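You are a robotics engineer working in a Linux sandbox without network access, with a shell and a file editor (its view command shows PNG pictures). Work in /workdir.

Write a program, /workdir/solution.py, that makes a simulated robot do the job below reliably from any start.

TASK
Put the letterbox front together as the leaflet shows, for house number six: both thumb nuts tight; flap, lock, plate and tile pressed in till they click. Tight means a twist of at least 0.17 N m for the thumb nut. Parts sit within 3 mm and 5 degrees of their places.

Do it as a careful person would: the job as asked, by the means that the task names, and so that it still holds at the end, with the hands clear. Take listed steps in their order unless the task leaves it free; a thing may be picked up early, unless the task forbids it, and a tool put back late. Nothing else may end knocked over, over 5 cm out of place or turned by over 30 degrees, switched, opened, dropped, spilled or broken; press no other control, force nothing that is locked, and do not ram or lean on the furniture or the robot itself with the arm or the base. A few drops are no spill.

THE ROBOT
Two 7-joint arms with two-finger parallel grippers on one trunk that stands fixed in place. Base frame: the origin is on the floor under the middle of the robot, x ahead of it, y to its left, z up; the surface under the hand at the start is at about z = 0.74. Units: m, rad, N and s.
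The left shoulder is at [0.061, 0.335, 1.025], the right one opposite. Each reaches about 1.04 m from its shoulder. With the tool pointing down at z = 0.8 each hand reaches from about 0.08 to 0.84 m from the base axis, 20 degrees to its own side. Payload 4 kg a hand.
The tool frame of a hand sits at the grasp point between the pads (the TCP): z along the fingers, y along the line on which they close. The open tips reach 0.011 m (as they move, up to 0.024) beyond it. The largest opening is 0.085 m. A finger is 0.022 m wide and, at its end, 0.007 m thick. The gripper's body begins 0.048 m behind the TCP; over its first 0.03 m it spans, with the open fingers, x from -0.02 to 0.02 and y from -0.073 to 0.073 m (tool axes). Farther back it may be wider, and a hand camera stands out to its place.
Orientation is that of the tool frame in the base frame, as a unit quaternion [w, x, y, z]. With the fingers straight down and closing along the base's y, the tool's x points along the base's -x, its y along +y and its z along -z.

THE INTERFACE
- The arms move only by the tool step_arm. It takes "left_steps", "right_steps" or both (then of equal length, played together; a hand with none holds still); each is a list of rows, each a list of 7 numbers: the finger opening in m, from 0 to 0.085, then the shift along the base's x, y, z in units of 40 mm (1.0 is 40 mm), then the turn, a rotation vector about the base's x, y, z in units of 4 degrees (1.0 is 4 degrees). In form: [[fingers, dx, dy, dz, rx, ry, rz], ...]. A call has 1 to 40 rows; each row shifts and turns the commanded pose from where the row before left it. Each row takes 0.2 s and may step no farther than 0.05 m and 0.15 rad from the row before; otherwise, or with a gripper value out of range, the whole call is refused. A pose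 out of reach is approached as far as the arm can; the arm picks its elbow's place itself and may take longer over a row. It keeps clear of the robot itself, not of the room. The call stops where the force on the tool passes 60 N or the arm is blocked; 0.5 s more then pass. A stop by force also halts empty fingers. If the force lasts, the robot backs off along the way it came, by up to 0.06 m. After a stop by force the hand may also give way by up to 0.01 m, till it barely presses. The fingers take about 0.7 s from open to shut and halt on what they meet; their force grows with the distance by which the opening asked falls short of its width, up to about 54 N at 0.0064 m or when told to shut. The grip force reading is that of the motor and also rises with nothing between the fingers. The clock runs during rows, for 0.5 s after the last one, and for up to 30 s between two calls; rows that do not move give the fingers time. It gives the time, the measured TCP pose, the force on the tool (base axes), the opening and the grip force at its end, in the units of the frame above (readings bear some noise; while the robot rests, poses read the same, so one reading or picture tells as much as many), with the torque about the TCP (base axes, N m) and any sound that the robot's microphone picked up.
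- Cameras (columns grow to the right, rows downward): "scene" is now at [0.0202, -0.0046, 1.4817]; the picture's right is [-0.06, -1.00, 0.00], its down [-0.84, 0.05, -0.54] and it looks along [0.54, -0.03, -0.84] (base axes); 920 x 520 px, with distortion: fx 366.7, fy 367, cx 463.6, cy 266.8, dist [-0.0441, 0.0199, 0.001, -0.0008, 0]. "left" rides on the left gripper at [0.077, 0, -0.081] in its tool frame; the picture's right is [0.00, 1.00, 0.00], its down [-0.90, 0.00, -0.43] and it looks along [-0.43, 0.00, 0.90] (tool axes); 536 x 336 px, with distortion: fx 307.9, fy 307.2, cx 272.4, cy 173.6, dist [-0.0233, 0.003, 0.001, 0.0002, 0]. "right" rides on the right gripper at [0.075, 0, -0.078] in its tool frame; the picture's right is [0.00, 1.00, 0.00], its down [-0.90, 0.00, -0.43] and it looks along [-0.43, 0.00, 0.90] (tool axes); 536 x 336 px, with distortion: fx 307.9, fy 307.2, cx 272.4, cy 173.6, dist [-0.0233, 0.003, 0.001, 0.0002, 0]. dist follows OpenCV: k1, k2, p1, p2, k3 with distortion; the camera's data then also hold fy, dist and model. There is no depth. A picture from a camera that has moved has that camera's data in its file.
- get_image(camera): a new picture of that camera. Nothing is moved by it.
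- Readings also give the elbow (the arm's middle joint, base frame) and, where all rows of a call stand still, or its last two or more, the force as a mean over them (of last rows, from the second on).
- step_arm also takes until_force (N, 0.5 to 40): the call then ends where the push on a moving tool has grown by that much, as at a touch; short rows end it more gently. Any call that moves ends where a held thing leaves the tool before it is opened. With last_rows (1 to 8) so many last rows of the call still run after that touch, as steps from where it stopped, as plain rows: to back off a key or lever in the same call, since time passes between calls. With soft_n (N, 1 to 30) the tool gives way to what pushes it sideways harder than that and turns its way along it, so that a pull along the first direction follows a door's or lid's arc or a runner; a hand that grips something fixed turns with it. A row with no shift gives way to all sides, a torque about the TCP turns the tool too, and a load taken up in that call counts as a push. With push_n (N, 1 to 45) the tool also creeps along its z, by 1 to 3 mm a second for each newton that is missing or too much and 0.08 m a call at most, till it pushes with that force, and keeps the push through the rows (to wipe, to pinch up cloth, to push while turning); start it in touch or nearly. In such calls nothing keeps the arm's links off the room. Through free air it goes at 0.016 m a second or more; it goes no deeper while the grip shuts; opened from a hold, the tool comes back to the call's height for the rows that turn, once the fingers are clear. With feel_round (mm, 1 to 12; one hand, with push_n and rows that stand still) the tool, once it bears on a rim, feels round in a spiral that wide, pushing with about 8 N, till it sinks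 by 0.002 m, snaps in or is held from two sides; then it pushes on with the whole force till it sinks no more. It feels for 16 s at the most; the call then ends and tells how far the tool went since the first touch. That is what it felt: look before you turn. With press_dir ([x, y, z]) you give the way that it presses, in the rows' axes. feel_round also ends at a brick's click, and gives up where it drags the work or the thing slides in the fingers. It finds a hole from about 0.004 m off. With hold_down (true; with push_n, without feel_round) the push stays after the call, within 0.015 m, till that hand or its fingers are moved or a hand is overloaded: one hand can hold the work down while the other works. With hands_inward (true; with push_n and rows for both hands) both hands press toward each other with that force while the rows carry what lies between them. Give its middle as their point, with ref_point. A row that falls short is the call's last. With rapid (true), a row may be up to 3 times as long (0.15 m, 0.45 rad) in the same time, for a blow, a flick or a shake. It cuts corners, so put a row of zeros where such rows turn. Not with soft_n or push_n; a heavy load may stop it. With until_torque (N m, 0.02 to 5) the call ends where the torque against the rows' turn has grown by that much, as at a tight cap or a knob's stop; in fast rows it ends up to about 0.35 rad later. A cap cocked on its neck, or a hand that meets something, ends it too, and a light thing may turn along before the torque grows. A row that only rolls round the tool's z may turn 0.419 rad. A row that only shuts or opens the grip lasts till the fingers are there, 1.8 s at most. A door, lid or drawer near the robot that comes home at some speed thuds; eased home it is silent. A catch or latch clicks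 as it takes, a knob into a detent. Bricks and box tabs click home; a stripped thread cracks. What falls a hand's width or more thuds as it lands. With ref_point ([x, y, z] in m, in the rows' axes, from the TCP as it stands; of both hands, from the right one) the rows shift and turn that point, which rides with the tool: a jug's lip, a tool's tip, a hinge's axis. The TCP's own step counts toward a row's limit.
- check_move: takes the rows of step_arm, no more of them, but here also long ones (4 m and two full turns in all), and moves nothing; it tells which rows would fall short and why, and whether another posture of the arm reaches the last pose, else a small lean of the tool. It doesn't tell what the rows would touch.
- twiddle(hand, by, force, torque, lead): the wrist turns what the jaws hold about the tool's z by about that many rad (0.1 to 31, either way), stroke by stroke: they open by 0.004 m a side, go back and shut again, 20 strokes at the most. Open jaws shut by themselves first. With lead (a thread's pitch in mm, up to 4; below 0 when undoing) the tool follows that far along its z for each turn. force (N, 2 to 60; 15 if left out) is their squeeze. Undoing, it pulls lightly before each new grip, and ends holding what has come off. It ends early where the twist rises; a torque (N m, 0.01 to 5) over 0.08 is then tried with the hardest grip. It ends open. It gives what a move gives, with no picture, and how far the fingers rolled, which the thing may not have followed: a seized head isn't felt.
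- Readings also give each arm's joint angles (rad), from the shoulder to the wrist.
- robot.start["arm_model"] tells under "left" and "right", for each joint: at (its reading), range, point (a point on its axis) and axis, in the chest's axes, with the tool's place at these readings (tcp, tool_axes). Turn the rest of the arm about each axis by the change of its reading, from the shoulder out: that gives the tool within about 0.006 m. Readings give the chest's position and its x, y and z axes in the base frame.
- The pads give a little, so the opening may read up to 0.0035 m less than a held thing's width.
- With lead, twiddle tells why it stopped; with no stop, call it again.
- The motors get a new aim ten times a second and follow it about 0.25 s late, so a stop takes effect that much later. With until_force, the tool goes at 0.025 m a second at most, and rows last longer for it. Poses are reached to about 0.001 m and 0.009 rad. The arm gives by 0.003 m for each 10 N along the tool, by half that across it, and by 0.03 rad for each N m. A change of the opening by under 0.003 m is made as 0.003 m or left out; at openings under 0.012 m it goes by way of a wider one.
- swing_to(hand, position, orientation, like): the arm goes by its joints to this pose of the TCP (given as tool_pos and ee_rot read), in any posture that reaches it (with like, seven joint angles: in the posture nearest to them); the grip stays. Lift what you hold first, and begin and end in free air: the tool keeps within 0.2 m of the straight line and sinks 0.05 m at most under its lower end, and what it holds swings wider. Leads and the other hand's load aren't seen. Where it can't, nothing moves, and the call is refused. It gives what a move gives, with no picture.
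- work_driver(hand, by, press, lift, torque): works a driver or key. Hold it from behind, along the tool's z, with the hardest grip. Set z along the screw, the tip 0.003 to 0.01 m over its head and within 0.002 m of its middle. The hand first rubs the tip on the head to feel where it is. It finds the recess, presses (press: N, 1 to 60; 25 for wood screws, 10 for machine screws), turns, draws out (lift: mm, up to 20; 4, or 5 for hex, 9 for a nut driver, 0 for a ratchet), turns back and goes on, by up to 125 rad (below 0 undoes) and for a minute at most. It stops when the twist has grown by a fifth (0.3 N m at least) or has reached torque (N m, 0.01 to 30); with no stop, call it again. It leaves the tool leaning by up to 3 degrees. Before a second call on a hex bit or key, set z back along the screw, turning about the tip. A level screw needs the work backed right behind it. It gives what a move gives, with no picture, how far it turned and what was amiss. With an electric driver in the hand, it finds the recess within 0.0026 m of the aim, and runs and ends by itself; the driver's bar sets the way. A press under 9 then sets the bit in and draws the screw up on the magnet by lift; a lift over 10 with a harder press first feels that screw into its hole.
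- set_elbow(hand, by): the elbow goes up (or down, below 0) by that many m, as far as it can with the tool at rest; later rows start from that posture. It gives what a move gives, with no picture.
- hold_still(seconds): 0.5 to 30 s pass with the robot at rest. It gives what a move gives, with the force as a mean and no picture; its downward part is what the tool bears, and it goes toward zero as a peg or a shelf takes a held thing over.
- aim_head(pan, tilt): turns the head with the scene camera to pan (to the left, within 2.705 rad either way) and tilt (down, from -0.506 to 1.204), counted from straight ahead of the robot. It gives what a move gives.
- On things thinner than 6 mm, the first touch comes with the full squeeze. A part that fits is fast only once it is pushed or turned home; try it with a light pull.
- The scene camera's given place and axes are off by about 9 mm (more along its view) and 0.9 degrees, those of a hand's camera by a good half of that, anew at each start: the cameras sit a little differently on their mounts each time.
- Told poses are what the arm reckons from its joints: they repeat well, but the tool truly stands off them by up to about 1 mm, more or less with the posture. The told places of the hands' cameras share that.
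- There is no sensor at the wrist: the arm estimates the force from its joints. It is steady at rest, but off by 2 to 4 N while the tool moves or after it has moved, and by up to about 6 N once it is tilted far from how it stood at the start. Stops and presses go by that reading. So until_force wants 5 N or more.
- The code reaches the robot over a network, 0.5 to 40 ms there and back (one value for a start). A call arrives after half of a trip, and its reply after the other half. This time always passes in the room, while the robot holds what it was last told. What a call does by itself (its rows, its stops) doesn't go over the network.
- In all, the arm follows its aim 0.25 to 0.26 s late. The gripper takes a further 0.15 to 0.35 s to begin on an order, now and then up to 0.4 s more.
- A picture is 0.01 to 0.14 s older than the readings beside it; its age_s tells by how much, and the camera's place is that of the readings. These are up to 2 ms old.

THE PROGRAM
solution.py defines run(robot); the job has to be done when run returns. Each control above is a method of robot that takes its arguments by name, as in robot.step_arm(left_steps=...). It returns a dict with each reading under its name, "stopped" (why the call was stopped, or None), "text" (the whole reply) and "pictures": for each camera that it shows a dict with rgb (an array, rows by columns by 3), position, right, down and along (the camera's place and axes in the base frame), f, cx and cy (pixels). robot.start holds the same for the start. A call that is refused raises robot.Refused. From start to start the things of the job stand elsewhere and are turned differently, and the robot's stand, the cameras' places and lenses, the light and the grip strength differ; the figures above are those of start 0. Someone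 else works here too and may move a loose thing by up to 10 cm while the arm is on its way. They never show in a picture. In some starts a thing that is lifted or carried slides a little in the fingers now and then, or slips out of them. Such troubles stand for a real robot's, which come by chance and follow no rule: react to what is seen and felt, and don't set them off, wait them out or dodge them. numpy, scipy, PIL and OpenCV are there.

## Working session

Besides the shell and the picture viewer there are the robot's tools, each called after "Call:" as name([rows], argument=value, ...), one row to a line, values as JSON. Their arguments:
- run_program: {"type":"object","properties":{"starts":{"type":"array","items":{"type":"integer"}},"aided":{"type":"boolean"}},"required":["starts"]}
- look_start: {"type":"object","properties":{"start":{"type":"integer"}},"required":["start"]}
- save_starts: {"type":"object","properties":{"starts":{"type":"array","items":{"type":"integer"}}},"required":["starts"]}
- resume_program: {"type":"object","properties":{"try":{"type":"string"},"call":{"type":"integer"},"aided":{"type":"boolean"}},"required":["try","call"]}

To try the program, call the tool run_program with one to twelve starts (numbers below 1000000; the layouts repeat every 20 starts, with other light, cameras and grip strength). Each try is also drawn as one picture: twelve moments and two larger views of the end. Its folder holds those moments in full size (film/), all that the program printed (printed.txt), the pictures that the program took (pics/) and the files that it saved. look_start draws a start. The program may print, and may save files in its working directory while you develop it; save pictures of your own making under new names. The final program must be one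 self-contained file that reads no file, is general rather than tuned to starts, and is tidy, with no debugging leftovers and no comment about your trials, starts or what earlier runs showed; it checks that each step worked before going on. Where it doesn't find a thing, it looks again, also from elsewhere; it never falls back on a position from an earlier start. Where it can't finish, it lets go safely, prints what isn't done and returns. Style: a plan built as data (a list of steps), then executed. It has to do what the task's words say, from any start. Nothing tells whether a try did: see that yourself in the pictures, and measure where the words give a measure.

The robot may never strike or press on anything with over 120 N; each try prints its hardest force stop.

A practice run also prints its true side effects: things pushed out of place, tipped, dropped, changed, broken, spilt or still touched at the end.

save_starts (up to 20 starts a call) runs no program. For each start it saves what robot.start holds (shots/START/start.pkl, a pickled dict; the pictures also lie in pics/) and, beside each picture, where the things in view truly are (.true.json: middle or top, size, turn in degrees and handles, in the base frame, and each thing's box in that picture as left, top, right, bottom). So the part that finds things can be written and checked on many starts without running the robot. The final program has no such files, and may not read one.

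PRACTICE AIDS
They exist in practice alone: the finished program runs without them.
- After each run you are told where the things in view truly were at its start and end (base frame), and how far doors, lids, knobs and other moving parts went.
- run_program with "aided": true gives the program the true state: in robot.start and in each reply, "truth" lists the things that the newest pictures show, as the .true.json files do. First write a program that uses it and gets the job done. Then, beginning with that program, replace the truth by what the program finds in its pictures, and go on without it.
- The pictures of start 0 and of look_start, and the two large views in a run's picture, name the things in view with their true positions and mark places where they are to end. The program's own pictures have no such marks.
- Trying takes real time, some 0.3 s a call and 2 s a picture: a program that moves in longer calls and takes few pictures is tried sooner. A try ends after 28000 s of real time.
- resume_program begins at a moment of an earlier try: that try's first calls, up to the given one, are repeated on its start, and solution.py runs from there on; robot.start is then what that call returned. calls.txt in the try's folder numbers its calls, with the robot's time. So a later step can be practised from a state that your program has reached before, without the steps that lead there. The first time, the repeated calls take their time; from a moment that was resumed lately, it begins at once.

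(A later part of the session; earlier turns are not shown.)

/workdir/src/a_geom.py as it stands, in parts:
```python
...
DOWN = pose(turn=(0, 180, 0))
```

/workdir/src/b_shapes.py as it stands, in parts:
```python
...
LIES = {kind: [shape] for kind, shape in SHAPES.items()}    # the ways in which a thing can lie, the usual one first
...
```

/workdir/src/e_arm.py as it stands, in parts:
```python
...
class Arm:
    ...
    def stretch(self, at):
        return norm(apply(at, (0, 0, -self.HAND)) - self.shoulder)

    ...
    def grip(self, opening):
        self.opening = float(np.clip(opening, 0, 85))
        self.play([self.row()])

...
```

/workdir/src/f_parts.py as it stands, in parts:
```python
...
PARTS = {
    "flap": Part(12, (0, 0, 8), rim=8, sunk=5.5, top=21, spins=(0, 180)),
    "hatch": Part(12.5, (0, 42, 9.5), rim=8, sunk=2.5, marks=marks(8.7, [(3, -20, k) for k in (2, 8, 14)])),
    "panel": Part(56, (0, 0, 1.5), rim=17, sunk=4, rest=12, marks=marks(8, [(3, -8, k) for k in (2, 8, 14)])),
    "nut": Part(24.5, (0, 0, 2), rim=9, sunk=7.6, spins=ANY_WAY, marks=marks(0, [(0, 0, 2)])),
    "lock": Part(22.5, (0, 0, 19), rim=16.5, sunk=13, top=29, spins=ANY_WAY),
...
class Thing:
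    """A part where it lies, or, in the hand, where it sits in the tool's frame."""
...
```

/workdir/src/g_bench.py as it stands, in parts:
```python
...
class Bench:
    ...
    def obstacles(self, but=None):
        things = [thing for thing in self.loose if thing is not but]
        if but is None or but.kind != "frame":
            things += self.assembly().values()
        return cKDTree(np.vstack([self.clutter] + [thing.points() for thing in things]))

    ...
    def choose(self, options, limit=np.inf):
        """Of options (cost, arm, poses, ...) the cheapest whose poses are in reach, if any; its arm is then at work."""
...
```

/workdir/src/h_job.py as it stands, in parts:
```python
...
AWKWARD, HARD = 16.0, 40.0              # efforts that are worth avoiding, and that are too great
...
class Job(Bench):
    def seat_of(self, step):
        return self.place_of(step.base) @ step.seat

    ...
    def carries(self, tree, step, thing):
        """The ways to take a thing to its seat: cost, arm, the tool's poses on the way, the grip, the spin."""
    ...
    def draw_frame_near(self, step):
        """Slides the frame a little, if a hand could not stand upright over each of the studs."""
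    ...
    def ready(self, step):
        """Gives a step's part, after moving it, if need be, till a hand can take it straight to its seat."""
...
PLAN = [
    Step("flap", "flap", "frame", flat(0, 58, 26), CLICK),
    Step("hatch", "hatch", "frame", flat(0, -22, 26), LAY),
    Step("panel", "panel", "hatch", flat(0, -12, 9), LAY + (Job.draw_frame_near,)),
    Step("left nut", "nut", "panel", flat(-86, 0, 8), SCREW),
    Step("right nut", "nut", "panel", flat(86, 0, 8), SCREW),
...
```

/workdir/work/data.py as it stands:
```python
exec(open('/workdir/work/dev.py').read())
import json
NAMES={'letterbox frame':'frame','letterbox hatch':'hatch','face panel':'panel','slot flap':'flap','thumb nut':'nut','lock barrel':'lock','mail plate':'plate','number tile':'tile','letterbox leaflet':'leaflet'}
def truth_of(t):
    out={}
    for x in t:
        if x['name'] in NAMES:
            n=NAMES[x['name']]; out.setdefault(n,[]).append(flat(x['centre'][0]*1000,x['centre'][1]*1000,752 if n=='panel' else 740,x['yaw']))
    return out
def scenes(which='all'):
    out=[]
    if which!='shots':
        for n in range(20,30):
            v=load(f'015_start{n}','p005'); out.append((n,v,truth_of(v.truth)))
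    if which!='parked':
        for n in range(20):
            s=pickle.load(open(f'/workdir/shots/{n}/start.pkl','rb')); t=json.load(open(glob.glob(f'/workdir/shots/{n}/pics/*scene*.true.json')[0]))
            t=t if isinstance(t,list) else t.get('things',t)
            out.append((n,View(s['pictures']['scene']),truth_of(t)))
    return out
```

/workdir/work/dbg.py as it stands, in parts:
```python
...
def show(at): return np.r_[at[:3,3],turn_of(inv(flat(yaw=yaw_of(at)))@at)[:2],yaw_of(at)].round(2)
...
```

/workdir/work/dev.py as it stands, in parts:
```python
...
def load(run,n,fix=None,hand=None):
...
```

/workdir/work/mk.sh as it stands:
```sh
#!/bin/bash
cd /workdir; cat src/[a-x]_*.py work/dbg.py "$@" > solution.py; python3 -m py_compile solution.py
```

```bash
cd /workdir && cat work/t12.py work/t22.py | head -80; grep -h "^#" runs/018_start42*/log.txt | cut -c1-150 | head -120
```

```text
# offline planning on all layouts with the true places
exec(open('/workdir/work/data.py').read())
import time
class R:
    class Refused(Exception): pass
Arm.reaches=lambda self,*g: all(self.stretch(a)<734 for a in g)
def fake_grasp(self,thing,grip): print('      slide by',self.arm.name,'grip',show(grip.at@DOWN),grip.width)
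Job.grasp=fake_grasp
for f in ('go','grip','lift','lower'): setattr(Arm,f,lambda *a,**k:None)
Job.park=lambda s:None; Job.measure_frame=lambda s:None
for n in map(int,sys.argv[1:]) if sys.argv[1:] else range(20):
    r=R(); r.start=pickle.load(open(f'/workdir/shots/{n}/start.pkl','rb'))
    t=json.load(open(glob.glob(f'/workdir/shots/{n}/pics/*scene*.true.json')[0])); t=truth_of(t if isinstance(t,list) else t.get('things',t))
    job=Job(r)
    if 'frame' not in t: print(n,'no frame'); continue
    job.frame=t['frame'][0]
    job.loose=[Thing(k,at,k=='lock') for k in t if k in PARTS for at in t[k]]
    t0=time.time(); f0=job.frame; out=[]
    if job.frame is not f0: print('      frame moved',show(f0),show(job.frame))
    for step in PLAN:
        thing=next((x for x in job.loose if x.kind==step.kind),None)
        if thing is not None:
            tree=job.obstacles(thing)
            def trouble(at): return min((o[0] for o in job.carries(tree,step,Thing(thing.kind,at,thing.lying))),default=HARD)
            c=trouble(thing.at); s='%s %.1f'%(step.kind,c)
            if c>AWKWARD:
                a0=thing.at
                turns = (0,) if thing.kind == "nut" else range(-150, 151, 30)
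                ok=job.shift(thing,trouble,(0,40,80,130,200),turns); s+='->%.1f'%trouble(thing.at); print('      ',step.kind,ok,show(a0),show(thing.at))
            o=job.choose(job.carries(tree,step,thing),HARD); s+=o[1].name[0] if o else '!!'; out.append(s)
            job.loose.remove(thing)
        job.fitted[step.name]=Thing(step.kind,inv(job.frame)@job.seat_of(step))
        if step.name=="panel": job.draw_frame_near(step); print("      frame moved",show(f0),show(job.frame)) if job.frame is not f0 else 0
    print(n,' '.join(out),'%.1fs'%(time.time()-t0))
exec(open('/workdir/work/dev.py').read())
import re,time
def keyway(view, lock):
    face = np.log(view.plane(view.tone, lock @ flat(z=29), 14, 14, 0.25).clip(0) + 5).astype(np.float32)
    light, brass = face.mean(2), ramp(face[..., 1] - face[..., 2], 0.1, 0.3)
    depths = []
    for yaw in range(180):
        left, slot, right = (average(light, [box(x, 0, 1.3, 8, 0, 0)], yaw, 0.25) for x in (-2.4, 0, 2.4))
        depth = (np.minimum(left, right) - slot) * average(brass, fence(4, 10, 0, 2), yaw, 0.25)
        depths.append(depth[24:-24, 24:-24].max())
    weights = np.maximum(np.array(depths) - 0.75 * max(depths), 0)
    return np.degrees(np.angle(weights @ np.exp(2j * np.radians(range(180))))) / 2, max(depths)
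ims=[]
for f in sorted(glob.glob('/workdir/runs/01[678]*/log.txt')):
    run=f.split('/')[-2]; L=open(f).read(); out=[]
    for n,what in re.findall(r'\[(\d+)\] picture \w+\n# base panel[^\n]*\n# (keyway|confirm lock)',L):
        v=load(run,int(n)); s=v.state; panel=s['frame']@s['fitted']['panel'][1]
        panel=locate(v,SHAPES['panel'],panel,LYING,5,1)[0]
        lock=panel@flat(3,-8,-8.3+(9 if what=='keyway' else 0))
        t=time.time(); e,d=keyway(v,lock); t=time.time()-t
        tr=[x for x in v.truth or [] if x['name']=='lock barrel']
        out.append('%s%.1f/%.2f(%s)'%('c' if what!='keyway' else '',e,d,'%.0f t%s'%(wrap(tr[0]['yaw']-yaw_of(panel),180),tr[0]['tilt']) if tr else '?'))
    if out: print(run[-7:],' '.join(out))
print(t,tr)
# STEP flap
# spot hatch [577.0 282.0 740.0 0.0 0.0 85.0] 0.97
# spot panel [424.0 237.0 740.0 0.0 0.0 90.0] 0.93
# spot flap [289.0 -27.0 740.0 0.0 0.0 85.0] 0.98
# spot plate [631.0 -300.0 740.0 0.0 0.0 25.0] 0.83
# spot tile [598.0 -204.0 740.0 0.0 0.0 30.0] 0.97
# spot nut [313.0 -303.0 740.0 0.0 0.0 -0.0] 0.98
# spot nut [310.0 -189.0 740.0 0.0 0.0 -0.0] 0.98
# spot lock [436.0 -234.0 740.0 0.0 0.0 160.0] 1.00
# calib [447.4 -25.6 735.0 0.6 0.0 -91.0] 1.00
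# calib [446.2 -25.9 735.5 0.7 0.0 -91.0] 0.99
# calib [437.4 -25.6 735.3 -0.5 -0.1 -91.1] 0.98
# calib [436.1 -25.9 735.3 -0.5 -0.1 -91.0] 1.00
# fix [1.7 3.3 -3.0] [-0.3 0.5 0.1] [441.8 -25.7 740.0 0.0 0.0 -90.9] 0.24
# calib [437.4 -24.5 739.5 -0.3 -0.1 -90.3] 1.00
# calib [437.9 -24.4 739.8 -0.2 -0.3 -90.3] 0.97
# calib [445.6 -24.8 738.9 0.7 0.5 -90.2] 0.94
# calib [445.9 -24.0 739.4 0.2 0.5 -90.3] 1.00
# fix [2.6 -0.4 -1.7] [0.4 0.1 -0.1] [441.6 -24.5 740.0 0.0 0.0 -90.2] 0.49
# chose left 1.48 [(-73, 574, 66)]
# frame [441.7 -24.4 740.2 -0.0 0.0 -90.2] 1.00
# chose left 1.32 [(-32, 480, 52)]
# sight flap [270.4 -28.5 740.1 -0.0 -0.0 85.7] [78.9 78.9] [78.9 78.9] 24
# direct 7.68
# chose left 7.68 [(-34, 428, 35), (-34, 423, 30), (-51, 582, 58), (-51, 574, 53)]
# sight flap [271.0 -28.9 740.2 -0.0 -0.0 85.5] [85.5] [85.5] 8
# gripped flap [271.5 -28.6 740.4 0.0 0.0 85.8] 0.93 offset [0.4 -0.1 -0.1 -0.1 -0.2 0.4]
# held flap [0.8 -0.0 0.0 -0.0 0.2 -0.0] 0.95
# base frame [440.8 -24.9 740.6 -0.0 -0.0 -90.0] 0.94
# held flap [0.8 0.0 0.1 0.0 0.2 -0.0] 0.96
# landed 1.47 [0.2 0.7 1.5 -0.0 0.0 179.8]
# pushed 2.70 [-7.2 10.2 36.0] -1.00 1
# chose left 1.57 [(-48, 623, 71)]
# base frame [441.4 -25.0 740.5 -0.0 0.0 -90.2] 1.00
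# confirm flap [0.8 -0.9 -0.0 0.0 -0.0 -0.0] 0.47 None
# STEP hatch
# chose left 1.42 [(-84, 527, 56)]
# sight hatch [550.9 271.0 740.1 -0.0 0.0 -93.9] [88.2 100.0] [-6.5 90.7] 24
# direct 6.08
# chose left 6.08 [(-87, 543, 49), (-87, 539, 45), (-48, 554, 55), (-48, 545, 49)]
# sight hatch [550.5 270.7 739.7 0.0 0.0 -93.9] [75.2] [75.2] 8
# gripped hatch [549.9 271.1 739.5 0.0 0.0 -93.8] 0.87 offset [0.4 -1.0 -0.8 0.2 0.3 0.3]
# held hatch [0.2 0.1 0.1 -0.0 0.0 0.1] 0.87
# base frame [441.7 -23.6 739.9 -0.0 0.0 -90.3] 0.92
# held hatch [-0.1 0.1 -0.0 -0.0 0.0 0.1] 0.95
# landed 7.50 [1.2 0.3 7.5 -0.0 -0.1 0.1]
# felt -0.38 [-0.6 -2.6 -0.4 -0.2 -0.2 -0.1]
# chose left 1.44 [(-43, 569, 64)]
# base frame [441.3 -24.2 740.1 -0.0 0.0 -90.1] 1.00
# confirm hatch [-0.8 -0.2 -0.3 -0.0 -0.0 0.0] 0.84 0.85
# STEP panel
# chose left 1.09 [(-68, 410, 47)]
# sight panel [404.2 233.5 752.1 0.0 0.0 -90.4] [57.1 96.5] [-37.6 96.5] 24
# direct 7.00
# chose left 7.00 [(-74, 368, 28), (-74, 362, 22), (-44, 515, 50), (-44, 506, 43)]
# sight panel [404.9 233.1 752.6 0.0 0.0 -90.5] [87.6] [87.6] 8
# gripped panel [405.8 233.2 752.7 0.0 0.0 -90.3] 0.83 offset [-0.2 0.1 -0.1 -0.2 0.1 0.3]
# held panel [0.1 -0.1 0.6 -0.0 0.2 0.0] 0.82
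# base frame [441.1 -23.6 740.0 -0.0 0.0 -90.1] 1.00
# held panel [0.0 0.1 -0.0 0.0 -0.0 0.0] 0.84
# landed 1.79 [-0.2 0.3 1.8 0.1 0.1 0.1]
# chose left 1.42 [(-41, 564, 64)]
# base frame [441.2 -24.1 739.9 -0.0 0.0 -90.2] 1.00
# confirm panel [-1.1 0.5 0.2 0.0 0.0 0.1] 0.88 0.93
# STEP left nut
# chose right 1.32 [(-60, 287, 32)]
# sight nut [287.1 -304.1 740.0 0.0 0.0 0.0] [100.0] [100.0] 24
# direct 6.07
# chose left 6.07 [(41, 683, 71), (41, 680, 68), (38, 464, 46), (38, 452, 39)]
# sight nut [287.4 -302.5 740.0 0.0 0.0 0.0] [79.2] [79.2] 8
# gripped nut [288.2 -302.7 740.0 0.0 0.0 0.0] 0.61 offset [0.4 -0.3 -0.4 -0.2 -0.1 -0.2]
# held nut [-0.0 -0.0 -0.1 0.0 0.1 -0.0] 0.68
# base panel [407.4 -24.2 775.1 -0.0 0.0 -90.2] 0.63
# held nut [0.1 0.0 -0.1 0.0 0.1 -0.0] 0.71
# base panel [407.3 -24.1 775.0 -0.0 0.0 -90.7] 0.52
# landed 7.19 [-0.1 -0.3 7.2 -0.1 -0.3 119.9]
# twiddled ['fingers rolled: 16.93'] 31.00
# twiddled ['fingers rolled: 12.566'] 29.70
# twiddled ['fingers rolled: 8.308', 'stopped: the twist at the wrist rose to the torque asked for'] 29.20
# chose left 1.28 [(-78, 481, 52)]
# base panel [409.4 -23.3 775.2 0.0 0.0 -89.9] 0.86
# confirm left nut [-0.4 0.3 -0.0 -0.0 -0.0 -0.0] 0.73 None
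# STEP right nut
# chose right 1.41 [(-56, 321, 35)]
# sight nut [287.6 -190.4 740.0 0.0 -0.0 0.0] [79.2] [79.2] 24
# direct 6.18
# chose left 6.18 [(67, 578, 53), (67, 574, 49), (52, 583, 60), (52, 574, 54)]
# sight nut [288.3 -188.7 740.0 0.0 -0.0 -0.0] [68.8] [68.8] 8
# gripped nut [288.0 -187.9 740.0 -0.0 0.0 0.0] 0.65 offset [-0.7 0.1 -0.2 0.1 0.1 -0.4]
# held nut [0.1 0.0 0.2 0.0 0.1 0.0] 0.65
# base panel [407.0 -23.0 775.2 -0.0 -0.0 -89.6] 0.79
# held nut [0.1 -0.0 0.1 0.0 0.1 -0.0] 0.62
# base panel [406.4 -22.5 775.0 -0.0 0.0 -89.3] 0.71
# landed 6.75 [0.8 0.1 6.8 -0.2 -0.1 89.8]
# twiddled ['fingers rolled: 16.93'] 30.30
# twiddled ['fingers rolled: 12.566'] 28.60
# twiddled ['fingers rolled: 8.308', 'stopped: the twist at the wrist rose to the torque asked for'] 27.30
# chose left 1.51 [(-94, 587, 64)]
# base panel [408.3 -21.7 775.1 0.0 0.0 -90.3] 0.91
# confirm right nut [0.5 -1.2 -0.0 -0.0 -0.0 0.0] 0.52 None
# STEP lock
# chose right 1.63 [(-61, 408, 41)]
# sight lock [413.6 -238.5 740.0 -0.0 0.0 -42.9] [56.1 39.4 80.3 41.4] [56.1 39.4 80.3 41.4] 24
# direct 5.28
# chose right 5.59 [(-61, 326, 19), (-61, 333, 15), (-132, 407, 27), (-132, 395, 19)]
# sight lock [414.4 -238.6 740.0 -0.0 0.0 -42.2] [82.5] [82.5] 8
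# gripped lock [414.1 -239.1 740.1 -0.0 -0.0 -42.4] 0.95 offset [-0.4 -0.4 -0.5 -0.3 0.0 -0.0]
# held lock [0.3 0.0 -0.6 -0.0 -0.1 -0.0] 1.00
# base panel [408.1 -23.1 775.2 0.0 -0.0 -90.9] 0.84
# held lock [-0.0 0.0 0.0 -0.0 0.0 -0.0] 0.86
# base panel [408.3 -22.8 775.3 -0.0 -0.0 -90.6] 0.55
# landed 12.58 [-0.2 -0.1 12.6 -0.1 -0.1 0.0]
# chose right 1.31 [(-99, 473, 46)]
# base panel [408.3 -23.7 775.2 -0.0 -0.0 -91.0] 0.70
# keyway -34.00 0.16
# chose right 9.20 [(-77, 470, 41), (-43, 470, 41)]
# chose right 1.27 [(-40, 504, 50)]
# base panel [407.3 -24.6 775.0 0.0 -0.0 -91.0] 0.68
# keyway 33.00 0.48
# chose right 9.11 [(-40, 468, 41), (-73, 468, 41)]
```

```bash
cd /workdir && cat > work/t12.py <<'E'
# offline planning on all layouts with the true places
exec(open('/workdir/work/data.py').read())
import time
class R:
    class Refused(Exception): pass
Arm.reaches=lambda self,*g: all(self.stretch(a)<734 for a in g)
def fake_grasp(self,thing,grip): print('      grasp',thing.kind,self.arm.name,'grip',show(grip.at@DOWN),grip.width)
Job.grasp=fake_grasp
for f in ('go','grip','lift','lower'): setattr(Arm,f,lambda *a,**k:None)
Job.park=lambda s:None; Job.measure_frame=lambda s,g:setattr(s,'frame',g[0])
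def fake_hunt(self,kind,places):
    t=Thing(kind,places[0],LIES[kind][0]); self.loose.append(t); print('      ->',show(t.at)); return t
Job.hunt=fake_hunt
for n in map(int,sys.argv[1:]) if sys.argv[1:] else range(20):
    r=R(); r.start=pickle.load(open(f'/workdir/shots/{n}/start.pkl','rb'))
    t=json.load(open(glob.glob(f'/workdir/shots/{n}/pics/*scene*.true.json')[0])); t=truth_of(t if isinstance(t,list) else t.get('things',t))
    job=Job(r)
    if 'frame' not in t: print(n,'no frame'); continue
    job.frame=t['frame'][0]
    job.loose=[Thing(k,at,LIES[k][0]) for k in t if k in PARTS for at in t[k]]
    t0=time.time(); f0=job.frame; out=[]
    for step in PLAN:
        thing=next((x for x in job.loose if x.kind==step.kind),None)
        if thing is not None:
            job.wanted=thing
            thing=job.ready(step)
            o=job.choose(job.carries(job.obstacles(thing),step,thing),HARD); out.append(f'{step.kind} {o[0]:.1f}{o[1].name[0]}' if o else step.kind+'!!')
            job.loose.remove(thing)
        job.fitted[step.name]=Thing(step.kind,inv(job.frame)@job.seat_of(step))
        if step.name=="panel": job.draw_frame_near(step); print("      frame moved",show(f0),show(job.frame)) if job.frame is not f0 else 0
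    print(n,' '.join(out),'%.1fs'%(time.time()-t0))
E
time python3 work/t12.py 2>&1 | cut -c1-200
```

```text
0 flap 7.9r hatch 7.4l panel 7.0l nut 5.2l nut 5.5r lock 4.2r plate 9.2r tile 7.6r 0.3s
      grasp lock right grip [-7.35  0.   33.21  0.   -0.   -0.  ] 22.5
      -> [ 637. -223.  740.    0.    0.  -59.]
1 flap 8.5r hatch 8.4l panel 7.9l nut 5.3l nut 6.0r lock 4.7r plate 10.5r tile 7.5r 0.5s
2 flap 7.7r hatch 7.3l panel 6.6l nut 4.6l nut 5.2l lock 6.4r plate 9.3r tile 7.0r 0.4s
      grasp lock right grip [-7.35  0.   33.21  0.   -0.   -0.  ] 22.5
      -> [ 601. -170.  740.    0.    0.  110.]
3 flap 8.2r hatch 8.3l panel 7.0l nut 5.3l nut 5.7r lock 5.1r plate 8.1r tile 8.0r 0.5s
4 flap 7.9l hatch 6.3l panel 6.6l nut 4.7l nut 5.3l lock 3.9l plate 8.2l tile 13.2l 0.4s
5 flap 7.5l hatch 5.8l panel 8.0l nut 4.6l nut 4.9l lock 4.3l plate 9.7l tile 8.4r 0.3s
      grasp hatch left grip [ 92.05 -22.48  36.46   0.    30.   -60.  ] 5
      -> [835.72 102.   740.     0.     0.   152.  ]
      grasp frame right grip [ 0.   20.   60.23  0.   -0.   -0.  ] 12.5
      frame moved [661. -31. 740.   0.   0. 145.] [626.36 -51.   740.     0.     0.   145.  ]
6 flap 8.7r hatch 11.9l panel 9.5l nut 7.6r nut 4.6r lock 15.7l plate 10.2r tile 8.0r 1.6s
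7 flap 9.0r hatch 7.7l panel 8.3l nut 4.4l nut 4.9l lock 6.1r plate 7.7r tile 7.6r 0.4s
8 flap 8.5l hatch 6.3l panel 8.3l nut 5.8r nut 6.2l lock 8.4r plate 7.9r tile 7.2r 0.3s
      grasp lock left grip [-7.35  0.   33.21  0.   -0.   -0.  ] 22.5
      -> [ 339. -249.  740.    0.    0. -154.]
9 flap 7.6l hatch 6.2l panel 7.0l nut 4.9l nut 4.5l lock 4.0l plate 7.6l tile 7.1l 0.5s
10 flap 7.8r hatch 7.3l panel 6.8l nut 5.8r nut 4.4r lock 5.4l plate 8.5l tile 8.0r 0.4s
11 flap 8.6r hatch 6.6l panel 9.6l nut 4.4l nut 4.9l lock 4.6r plate 7.5r tile 8.6r 0.4s
      grasp lock right grip [-7.35  0.   33.21  0.   -0.   -0.  ] 22.5
      -> [ 647. -125.  740.    0.    0.  -90.]
12 flap 8.2l hatch 6.3l panel 6.7l nut 5.2l nut 4.9l lock 5.8l plate 9.0l tile 8.7r 0.5s
      grasp lock left grip [-7.35  0.   33.21  0.   -0.   -0.  ] 22.5
      -> [ 461. -152.  740.    0.    0. -137.]
13 flap 7.5l hatch 5.8l panel 10.0r nut 4.4r nut 6.0l lock 5.7l plate 8.1l tile 7.2l 0.6s
14 flap 8.0r hatch 7.6l panel 6.8l nut 5.0l nut 5.5r lock 3.6r plate 14.6r tile 7.2r 0.4s
15 flap 8.0r hatch 7.1l panel 8.5r nut 5.6l nut 5.2r lock 9.2l plate 8.6l tile 7.9r 0.3s
16 flap 8.2l hatch 6.6l panel 7.1l nut 5.1l nut 4.9l lock 5.8r plate 7.9r tile 7.6r 0.3s
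17 flap 8.0r hatch 6.7l panel 8.1l nut 5.5l nut 7.8r lock 5.4l plate 8.9l tile 8.9l 0.3s
18 flap 8.0l hatch 6.3l panel 7.1l nut 4.9l nut 4.9l lock 12.1r plate 10.8r tile 7.6r 0.3s
19 flap 8.0l hatch 5.7l panel 8.4l nut 4.0l nut 4.6l lock 5.1r plate 8.1r tile 8.6l 0.4s
real	0m10.156s
user	0m9.905s
sys	0m0.175s
```

```bash
cd /workdir && bash work/mk.sh
```

```text
(no output)
```

Call:
run_program(starts=[43,44,48,49,66,55,56,57,58,59], aided=true)

```text
start 43: the program ran to its end; ended at 949 s after 380 calls; force stops 0; side effects: none; picture: runs/019_start43/film.png
truly, at the start (base frame, m): letterbox frame middle [0.54, 0.029, 0.757], turned 180.0 degrees; letterbox hatch middle [0.577, 0.343, 0.753], turned 62.0 degrees; face panel middle [0.372, 0.244, 0.756], turned -90.0 degrees; slot flap middle [0.344, -0.048, 0.75], turned -83.0 degrees; thumb nut middle [0.434, -0.175, 0.75], turned 110.0 degrees; thumb nut middle [0.457, -0.246, 0.75], turned -56.0 degrees; lock barrel middle [0.601, -0.17, 0.751], turned -160.0 degrees; mail plate middle [0.544, -0.179, 0.747], turned -126.0 degrees; number tile middle [0.339, -0.231, 0.747], turned 102.0 degrees; panel rest middle [0.372, 0.244, 0.746], turned -90.0 degrees; letterbox leaflet middle [0.816, 0.04, 0.873], turned -89.0 degrees
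truly, at the end (base frame, m): letterbox frame middle [0.539, 0.03, 0.757], turned 179.0 degrees; letterbox hatch middle [0.54, 0.052, 0.779], turned 179.0 degrees; face panel middle [0.54, 0.064, 0.78], turned 180.0 degrees; slot flap middle [0.538, -0.028, 0.777], turned -1.0 degrees; thumb nut middle [0.626, 0.063, 0.794], turned 91.0 degrees; thumb nut middle [0.454, 0.065, 0.794], turned -41.0 degrees; lock barrel middle [0.537, 0.072, 0.781], turned -180.0 degrees; mail plate middle [0.581, 0.056, 0.788], turned 180.0 degrees; number tile middle [0.494, 0.064, 0.788], turned 180.0 degrees; boxwood sprig middle [0.521, 0.5, 0.815], turned -90.0 degrees; boxwood sprig middle [0.521, 0.58, 0.815], turned -90.0 degrees; pot lid middle [0.395, 0.54, 0.762], turned -90.0 degrees; boxwood sprig middle [0.601, 0.5, 0.815], turned -90.0 degrees; brass pot middle [0.395, 0.69, 0.771], turned -90.0 degrees; boxwood sprig middle [0.601, 0.58, 0.815], turned -90.0 degrees; panel rest middle [0.372, 0.244, 0.746], turned -90.0 degrees
The flap is fast, but it does not look right.
[113] FAILED panel the left hand did not get there: stopped in row 3 (left hand): the held thing

start 44: the program ran to its end; ended at 974 s after 358 calls; force stops 0; side effects: none; picture: runs/019_start44/film.png
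truly, at the start (base frame, m): letterbox frame middle [0.477, 0.067, 0.757], turned -90.0 degrees; letterbox hatch middle [0.671, 0.408, 0.753], turned 14.0 degrees; face panel middle [0.395, 0.349, 0.756], turned -93.0 degrees; slot flap middle [0.326, 0.007, 0.75], turned -89.0 degrees; thumb nut middle [0.408, -0.111, 0.75], turned -101.0 degrees; thumb nut middle [0.536, -0.165, 0.75], turned -6.0 degrees; lock barrel middle [0.359, -0.242, 0.751], turned -135.0 degrees; mail plate middle [0.635, -0.026, 0.747], turned -147.0 degrees; number tile middle [0.538, -0.103, 0.747], turned -15.0 degrees; panel rest middle [0.395, 0.349, 0.746], turned -93.0 degrees; boxwood sprig middle [0.521, 0.55, 0.815], turned -90.0 degrees; boxwood sprig middle [0.601, 0.55, 0.815], turned -90.0 degrees; letterbox leaflet middle [0.814, 0.096, 0.873], turned -93.0 degrees; boxwood sprig middle [0.521, 0.63, 0.815], turned -90.0 degrees; sprig block middle [0.56, 0.59, 0.76], turned -90.0 degrees; boxwood sprig middle [0.601, 0.63, 0.815], turned -90.0 degrees
truly, at the end (base frame, m): letterbox frame middle [0.425, 0.121, 0.757], turned -17.0 degrees; letterbox hatch middle [0.418, 0.1, 0.779], turned -17.0 degrees; face panel middle [0.414, 0.089, 0.78], turned -17.0 degrees; slot flap middle [0.442, 0.176, 0.777], turned -17.0 degrees; thumb nut middle [0.497, 0.064, 0.794], turned -22.0 degrees; thumb nut middle [0.333, 0.114, 0.794], turned 79.0 degrees; lock barrel middle [0.415, 0.08, 0.781], turned -18.0 degrees; mail plate middle [0.377, 0.108, 0.789], turned -17.0 degrees; number tile middle [0.538, -0.103, 0.747], turned -15.0 degrees; boxwood sprig middle [0.521, 0.55, 0.815], turned -90.0 degrees; pot lid middle [0.395, 0.59, 0.762], turned -90.0 degrees; boxwood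 sprig middle [0.521, 0.63, 0.815], turned -90.0 degrees; panel rest middle [0.395, 0.349, 0.746], turned -93.0 degrees; boxwood sprig middle [0.601, 0.55, 0.815], turned -90.0 degrees; boxwood sprig middle [0.601, 0.63, 0.815], turned -90.0 degrees; brass pot middle [0.395, 0.74, 0.771], turned -90.0 degrees
The flap is fast, but it does not look right.
[305] FAILED plate the right hand did not get there: out of reach 
[308] FAILED plate the right hand did not get there: out of reach 
[327] FAILED plate list.remove(x): x not in list BUG   File "solution.py", line 1404, in fetch     thing = self.ready(step)    File "solution.py", line 1394, in ready     self.loose.remove(thing)     ~~~~~~~~~~~~~~~~~^^^^^^^  ValueError: list.remove(x): x not in list 
[342] FAILED plate the fingers did not close on the plate 
[354] FAILED plate the plate is not where it was 
Not done: plate, tile (the plate is not where it was).

start 48: the program ran to its end; ended at 887 s after 335 calls; force stops 0; side effects: none; picture: runs/019_start48/film.png
truly, at the start (base frame, m): letterbox frame middle [0.493, -0.052, 0.757], turned -179.0 degrees; letterbox hatch middle [0.539, 0.249, 0.753], turned -91.0 degrees; face panel middle [0.341, 0.166, 0.756], turned -67.0 degrees; slot flap middle [0.285, -0.146, 0.75], turned -81.0 degrees; thumb nut middle [0.471, -0.338, 0.75], turned 4.0 degrees; thumb nut middle [0.262, -0.293, 0.75], turned -89.0 degrees; lock barrel middle [0.552, -0.245, 0.751], turned -159.0 degrees; mail plate middle [0.494, -0.228, 0.747], turned 88.0 degrees; number tile middle [0.372, -0.251, 0.747], turned -64.0 degrees; panel rest middle [0.341, 0.166, 0.746], turned -67.0 degrees; boxwood sprig middle [0.471, 0.4, 0.815], turned -90.0 degrees
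truly, at the end (base frame, m): letterbox frame middle [0.492, -0.052, 0.757], turned -179.0 degrees; letterbox hatch middle [0.491, -0.03, 0.779], turned -179.0 degrees; face panel middle [0.49, -0.018, 0.78], turned -179.0 degrees; slot flap middle [0.492, -0.11, 0.777], turned 1.0 degrees; thumb nut middle [0.405, -0.019, 0.794], turned 31.0 degrees; thumb nut middle [0.577, -0.017, 0.794], turned -70.0 degrees; lock barrel middle [0.487, -0.01, 0.781], turned 2.0 degrees; mail plate middle [0.531, -0.025, 0.788], turned -179.0 degrees; number tile middle [0.444, -0.019, 0.788], turned -179.0 degrees; boxwood sprig middle [0.471, 0.48, 0.815], turned -90.0 degrees; boxwood sprig middle [0.471, 0.4, 0.815], turned -90.0 degrees; pot lid middle [0.345, 0.44, 0.762], turned -90.0 degrees; brass pot middle [0.345, 0.59, 0.771], turned -90.0 degrees; boxwood sprig middle [0.551, 0.48, 0.815], turned -90.0 degrees; boxwood sprig middle [0.551, 0.4, 0.815], turned -90.0 degrees; round planter middle [0.505, 0.59, 0.789], turned -90.0 degrees
The flap is fast, but it does not look right.

start 49: the program ran to its end; ended at 430 s after 194 calls; force stops 0; side effects: none; picture: runs/019_start49/film.png
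truly, at the start (base frame, m): letterbox frame middle [0.407, 0.086, 0.757], turned 91.0 degrees; letterbox hatch middle [0.523, 0.396, 0.753], turned -88.0 degrees; face panel middle [0.405, 0.34, 0.756], turned -94.0 degrees; slot flap middle [0.236, -0.081, 0.75], turned -87.0 degrees; thumb nut middle [0.365, -0.083, 0.75], turned -72.0 degrees; thumb nut middle [0.308, -0.158, 0.75], turned -85.0 degrees; lock barrel middle [0.339, -0.248, 0.751], turned 56.0 degrees; mail plate middle [0.394, -0.153, 0.747], turned 102.0 degrees; number tile middle [0.521, -0.178, 0.747], turned 67.0 degrees; panel rest middle [0.405, 0.34, 0.746], turned -94.0 degrees; letterbox leaflet middle [0.732, -0.011, 0.873], turned -93.0 degrees; boxwood sprig middle [0.501, 0.55, 0.815], turned -90.0 degrees; boxwood sprig middle [0.421, 0.55, 0.815], turned -90.0 degrees
truly, at the end (base frame, m): letterbox frame middle [0.407, 0.086, 0.757], turned 91.0 degrees; letterbox hatch middle [0.43, 0.086, 0.779], turned 91.0 degrees; face panel middle [0.429, 0.256, 0.744], turned -178.0 degrees; slot flap middle [0.349, 0.085, 0.777], turned -89.0 degrees; thumb nut middle [0.365, -0.083, 0.75], turned -72.0 degrees; thumb nut middle [0.308, -0.158, 0.75], turned -85.0 degrees; lock barrel middle [0.339, -0.248, 0.751], turned 56.0 degrees; mail plate middle [0.394, -0.153, 0.747], turned 102.0 degrees; number tile middle [0.521, -0.178, 0.747], turned 67.0 degrees; boxwood sprig middle [0.421, 0.55, 0.815], turned -90.0 degrees; boxwood sprig middle [0.421, 0.63, 0.815], turned -90.0 degrees; boxwood sprig middle [0.501, 0.55, 0.815], turned -90.0 degrees; pot lid middle [0.295, 0.59, 0.762], turned -90.0 degrees; boxwood sprig middle [0.501, 0.63, 0.815], turned -90.0 degrees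; panel rest middle [0.406, 0.382, 0.746], turned -93.0 degrees; sprig block middle [0.46, 0.59, 0.76], turned -90.0 degrees
[106] FAILED panel the left hand did not get there: stopped in row 16 (left hand): the held thin
[130] FAILED panel the fingers met something over the panel 
[150] FAILED panel the fingers met something over the panel 
[170] FAILED panel the fingers met something over the panel 
[190] FAILED panel the fingers met something over the panel 
Not done: panel, left nut, right nut, lock, plate, tile (the fingers met something over the panel).

start 66: the program ran to its end; ended at 1078 s after 395 calls; force stops 0; side effects: none; picture: runs/019_start66/film.png
truly, at the start (base frame, m): letterbox frame middle [0.661, -0.03, 0.757], turned 145.0 degrees; letterbox hatch middle [0.905, 0.142, 0.753], turned -118.0 degrees; face panel middle [0.741, 0.263, 0.756], turned -122.0 degrees; slot flap middle [0.501, 0.092, 0.75], turned 41.0 degrees; thumb nut middle [0.435, -0.044, 0.75], turned -165.0 degrees; thumb nut middle [0.382, -0.129, 0.75], turned -154.0 degrees; lock barrel middle [0.52, -0.131, 0.751], turned -134.0 degrees; mail plate middle [0.54, -0.257, 0.747], turned -32.0 degrees; number tile middle [0.657, -0.297, 0.747], turned 37.0 degrees; panel rest middle [0.741, 0.263, 0.746], turned -122.0 degrees
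truly, at the end (base frame, m): letterbox frame middle [0.632, -0.04, 0.757], turned 143.0 degrees; letterbox hatch middle [0.646, -0.022, 0.779], turned 143.0 degrees; face panel middle [0.653, -0.013, 0.78], turned 143.0 degrees; slot flap middle [0.597, -0.086, 0.777], turned -38.0 degrees; thumb nut middle [0.585, 0.04, 0.794], turned 174.0 degrees; thumb nut middle [0.722, -0.065, 0.794], turned 178.0 degrees; lock barrel middle [0.656, -0.004, 0.782], turned 145.0 degrees; mail plate middle [0.68, -0.044, 0.788], turned 143.0 degrees; number tile middle [0.616, 0.015, 0.788], turned 142.0 degrees

start 55: the program ran to its end; ended at 508 s after 197 calls; force stops 0; side effects: none; picture: runs/019_start55/film.png
truly, at the start (base frame, m): letterbox frame middle [0.382, 0.027, 0.757], turned -93.0 degrees; letterbox hatch middle [0.469, 0.326, 0.753], turned 83.0 degrees; face panel middle [0.333, 0.282, 0.756], turned -96.0 degrees; slot flap middle [0.235, 0.118, 0.75], turned -101.0 degrees; thumb nut middle [0.266, -0.149, 0.75], turned -114.0 degrees; thumb nut middle [0.407, -0.277, 0.75], turned -103.0 degrees; lock barrel middle [0.46, -0.153, 0.751], turned 59.0 degrees; mail plate middle [0.523, 0.002, 0.747], turned -93.0 degrees; number tile middle [0.54, -0.304, 0.747], turned -174.0 degrees; letterbox leaflet middle [0.679, 0.046, 0.873], turned -89.0 degrees; panel rest middle [0.333, 0.282, 0.746], turned -96.0 degrees; boxwood sprig middle [0.502, 0.5, 0.815], turned -90.0 degrees; boxwood sprig middle [0.422, 0.499, 0.815], turned -90.0 degrees; boxwood sprig middle [0.502, 0.579, 0.815], turned -90.0 degrees
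truly, at the end (base frame, m): letterbox frame middle [0.382, 0.027, 0.757], turned -93.0 degrees; letterbox hatch middle [0.36, 0.028, 0.779], turned -93.0 degrees; face panel middle [0.368, 0.029, 0.79], turned -93.0 degrees; slot flap middle [0.44, 0.024, 0.777], turned -93.0 degrees; thumb nut middle [0.266, -0.149, 0.75], turned -114.0 degrees; thumb nut middle [0.407, -0.277, 0.75], turned -103.0 degrees; lock barrel middle [0.46, -0.153, 0.751], turned 59.0 degrees; mail plate middle [0.523, 0.002, 0.747], turned -93.0 degrees; number tile middle [0.54, -0.304, 0.747], turned -174.0 degrees; boxwood sprig middle [0.422, 0.499, 0.815], turned -90.0 degrees; boxwood sprig middle [0.422, 0.579, 0.815], turned -90.0 degrees; boxwood sprig middle [0.502, 0.5, 0.815], turned -90.0 degrees; boxwood sprig middle [0.502, 0.579, 0.815], turned -90.0 degrees; pot lid middle [0.295, 0.54, 0.762], turned -90.0 degrees; sprig block middle [0.46, 0.54, 0.76], turned -90.0 degrees; brass pot middle [0.295, 0.69, 0.771], turned -90.0 degrees
[106] FAILED panel the left hand did not get there: stopped in row 6 (left hand): the held thing
[133] FAILED panel the fingers met something over the panel 
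[153] FAILED panel the fingers met something over the panel 
[173] FAILED panel the fingers met something over the panel 
[193] FAILED panel the fingers met something over the panel 
Not done: panel, left nut, right nut, lock, plate, tile (the fingers met something over the panel).

start 56: the program ran to its end; ended at 629 s after 257 calls; force stops 0; side effects: none; picture: runs/019_start56/film.png
truly, at the start (base frame, m): letterbox frame middle [0.542, 0.007, 0.757], turned -177.0 degrees; letterbox hatch middle [0.622, 0.263, 0.753], turned 84.0 degrees; face panel middle [0.498, 0.288, 0.756], turned -94.0 degrees; slot flap middle [0.341, 0.048, 0.75], turned 105.0 degrees; thumb nut middle [0.374, -0.138, 0.75], turned -128.0 degrees; thumb nut middle [0.461, -0.15, 0.75], turned -126.0 degrees; lock barrel middle [0.352, -0.235, 0.751], turned -85.0 degrees; mail plate middle [0.564, -0.273, 0.747], turned -160.0 degrees; number tile middle [0.603, -0.177, 0.747], turned -95.0 degrees; panel rest middle [0.498, 0.288, 0.746], turned -94.0 degrees; boxwood sprig middle [0.521, 0.5, 0.815], turned -90.0 degrees
truly, at the end (base frame, m): letterbox frame middle [0.537, 0.006, 0.757], turned -179.0 degrees; letterbox hatch middle [0.537, 0.028, 0.779], turned -179.0 degrees; face panel middle [0.536, 0.04, 0.78], turned -179.0 degrees; slot flap middle [0.539, -0.052, 0.777], turned -179.0 degrees; thumb nut middle [0.374, -0.138, 0.75], turned -128.0 degrees; thumb nut middle [0.461, -0.15, 0.75], turned -126.0 degrees; lock barrel middle [0.352, -0.235, 0.751], turned -85.0 degrees; mail plate middle [0.564, -0.273, 0.747], turned -160.0 degrees; number tile middle [0.603, -0.177, 0.747], turned -95.0 degrees; boxwood sprig middle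 [0.521, 0.5, 0.815], turned -90.0 degrees; boxwood sprig middle [0.521, 0.58, 0.815], turned -90.0 degrees; pot lid middle [0.395, 0.54, 0.762], turned -90.0 degrees; boxwood sprig middle [0.601, 0.5, 0.815], turned -90.0 degrees; brass pot middle [0.395, 0.69, 0.771], turned -90.0 degrees; boxwood sprig middle [0.601, 0.58, 0.815], turned -90.0 degrees; sprig block middle [0.56, 0.54, 0.76], turned -90.0 degrees
[110] FAILED panel the left hand did not get there: stopped in row 7 (left hand): the held thing
[148] FAILED panel no panel is to be seen 
[181] FAILED panel no panel is to be seen 
[221] FAILED panel no panel is to be seen 
[254] FAILED panel no panel is to be seen 
Not done: panel, left nut, right nut, lock, plate, tile (no panel is to be seen).

start 57: the program ran to its end; ended at 170 s after 42 calls; force stops 0; side effects: none; picture: runs/019_start57/film.png
truly, at the start (base frame, m): letterbox frame middle [0.396, -0.035, 0.757], turned 71.0 degrees; letterbox hatch middle [0.514, 0.254, 0.753], turned 100.0 degrees; face panel middle [0.342, 0.256, 0.756], turned -120.0 degrees; slot flap middle [0.595, -0.033, 0.75], turned 73.0 degrees; thumb nut middle [0.393, -0.219, 0.75], turned 155.0 degrees; thumb nut middle [0.347, -0.319, 0.75], turned -86.0 degrees; lock barrel middle [0.541, -0.215, 0.751], turned 14.0 degrees; mail plate middle [0.336, -0.25, 0.747], turned -63.0 degrees; number tile middle [0.447, -0.262, 0.747], turned 168.0 degrees; letterbox leaflet middle [0.778, 0.073, 0.873], turned -89.0 degrees; panel rest middle [0.342, 0.256, 0.746], turned -120.0 degrees
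truly, at the end (base frame, m): letterbox frame middle [0.444, -0.056, 0.757], turned 69.0 degrees; letterbox hatch middle [0.514, 0.254, 0.753], turned 100.0 degrees; face panel middle [0.342, 0.256, 0.756], turned -120.0 degrees; slot flap middle [0.595, -0.033, 0.75], turned 73.0 degrees; thumb nut middle [0.393, -0.219, 0.75], turned 155.0 degrees; thumb nut middle [0.347, -0.319, 0.75], turned -86.0 degrees; lock barrel middle [0.541, -0.215, 0.751], turned 14.0 degrees; mail plate middle [0.336, -0.25, 0.747], turned -63.0 degrees; number tile middle [0.447, -0.262, 0.747], turned 168.0 degrees; boxwood sprig middle [0.471, 0.45, 0.815], turned -90.0 degrees; boxwood sprig middle [0.471, 0.53, 0.815], turned -90.0 degrees; pot lid middle [0.345, 0.49, 0.762], turned -90.0 degrees; boxwood sprig middle [0.551, 0.45, 0.815], turned -90.0 degrees; boxwood sprig middle [0.551, 0.53, 0.815], turned -90.0 degrees; brass pot middle [0.345, 0.64, 0.771], turned -90.0 degrees; sprig block middle [0.51, 0.49, 0.76], turned -90.0 degrees
[10] FAILED flap the frame is not where the head camera saw it 
[18] FAILED flap the frame is not where the head camera saw it 
[25] FAILED flap the frame is not where the head camera saw it 
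[32] FAILED flap the frame is not where the head camera saw it 
[39] FAILED flap the frame is not where the head camera saw it 
Not done: flap, hatch, panel, left nut, right nut, lock, plate, tile (the frame is not where the head camera saw it).

start 58: the program ran to its end; ended at 940 s after 348 calls; force stops 0; side effects: none; picture: runs/019_start58/film.png
truly, at the start (base frame, m): letterbox frame middle [0.481, 0.052, 0.757], turned -91.0 degrees; letterbox hatch middle [0.558, 0.346, 0.753], turned 79.0 degrees; face panel middle [0.363, 0.329, 0.756], turned -107.0 degrees; slot flap middle [0.336, 0.034, 0.75], turned -97.0 degrees; thumb nut middle [0.457, -0.124, 0.75], turned -69.0 degrees; thumb nut middle [0.402, -0.164, 0.75], turned -77.0 degrees; lock barrel middle [0.533, -0.121, 0.751], turned -166.0 degrees; mail plate middle [0.708, -0.046, 0.747], turned -9.0 degrees; number tile middle [0.597, -0.165, 0.747], turned 116.0 degrees; panel rest middle [0.363, 0.329, 0.746], turned -107.0 degrees; boxwood sprig middle [0.522, 0.549, 0.815], turned -90.0 degrees; letterbox leaflet middle [0.801, 0.227, 0.873], turned -90.0 degrees; boxwood sprig middle [0.602, 0.55, 0.815], turned -90.0 degrees
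truly, at the end (base frame, m): letterbox frame middle [0.476, 0.054, 0.757], turned -92.0 degrees; letterbox hatch middle [0.455, 0.055, 0.779], turned -92.0 degrees; face panel middle [0.443, 0.056, 0.78], turned -92.0 degrees; slot flap middle [0.534, 0.052, 0.777], turned -92.0 degrees; thumb nut middle [0.44, -0.031, 0.794], turned -66.0 degrees; thumb nut middle [0.445, 0.141, 0.794], turned -69.0 degrees; lock barrel middle [0.435, 0.053, 0.783], turned 87.0 degrees; mail plate middle [0.453, 0.096, 0.788], turned -92.0 degrees; number tile middle [0.442, 0.01, 0.788], turned -92.0 degrees; boxwood sprig middle [0.522, 0.549, 0.815], turned -90.0 degrees; boxwood sprig middle [0.522, 0.629, 0.815], turned -90.0 degrees; pot lid middle [0.395, 0.59, 0.762], turned -90.0 degrees; panel rest middle [0.363, 0.329, 0.746], turned -107.0 degrees; boxwood sprig middle [0.602, 0.55, 0.815], turned -90.0 degrees; boxwood sprig middle [0.602, 0.629, 0.815], turned -90.0 degrees; brass pot middle [0.395, 0.74, 0.771], turned -90.0 degrees
[126] FAILED left nut the nut is not where it was

start 59: the program ran to its end; ended at 823 s after 301 calls; force stops 1, the hardest at 60 N; side effects: none; picture: runs/019_start59/film.png
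truly, at the start (base frame, m): letterbox frame middle [0.395, 0.131, 0.757], turned -87.0 degrees; letterbox hatch middle [0.468, 0.428, 0.753], turned -94.0 degrees; face panel middle [0.312, 0.385, 0.756], turned -98.0 degrees; slot flap middle [0.235, 0.094, 0.75], turned -82.0 degrees; thumb nut middle [0.215, -0.049, 0.75], turned -93.0 degrees; thumb nut middle [0.39, -0.154, 0.75], turned 57.0 degrees; lock barrel middle [0.217, -0.192, 0.751], turned 135.0 degrees; mail plate middle [0.535, -0.086, 0.747], turned 156.0 degrees; number tile middle [0.443, -0.092, 0.747], turned 44.0 degrees; letterbox leaflet middle [0.728, 0.037, 0.873], turned -98.0 degrees; panel rest middle [0.312, 0.385, 0.746], turned -98.0 degrees; boxwood sprig middle [0.421, 0.6, 0.815], turned -90.0 degrees; boxwood sprig middle [0.501, 0.6, 0.815], turned -90.0 degrees
truly, at the end (base frame, m): letterbox frame middle [0.391, 0.126, 0.757], turned -88.0 degrees; letterbox hatch middle [0.369, 0.125, 0.779], turned -88.0 degrees; face panel middle [0.357, 0.124, 0.78], turned -88.0 degrees; slot flap middle [0.449, 0.128, 0.777], turned -88.0 degrees; thumb nut middle [0.353, 0.21, 0.794], turned -115.0 degrees; thumb nut middle [0.36, 0.038, 0.794], turned 65.0 degrees; lock barrel middle [0.217, -0.192, 0.751], turned 135.0 degrees; mail plate middle [0.535, -0.086, 0.747], turned 156.0 degrees; number tile middle [0.443, -0.092, 0.747], turned 44.0 degrees; boxwood sprig middle [0.421, 0.6, 0.815], turned -90.0 degrees; boxwood sprig middle [0.421, 0.68, 0.815], turned -90.0 degrees; boxwood sprig middle [0.501, 0.6, 0.815], turned -90.0 degrees; panel rest middle [0.312, 0.385, 0.746], turned -98.0 degrees; pot lid middle [0.295, 0.64, 0.762], turned -90.0 degrees; boxwood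 sprig middle [0.501, 0.68, 0.815], turned -90.0 degrees; sprig block middle [0.46, 0.64, 0.76], turned -90.0 degrees
[197] FAILED lock no hand can take the lock to its place 
[222] FAILED lock no hand can take the lock to its place 
[247] FAILED lock no hand can take the lock to its place 
[272] FAILED lock no hand can take the lock to its place 
[297] FAILED lock no hand can take the lock to its place 
Not done: lock, plate, tile (no hand can take the lock to its place).
```

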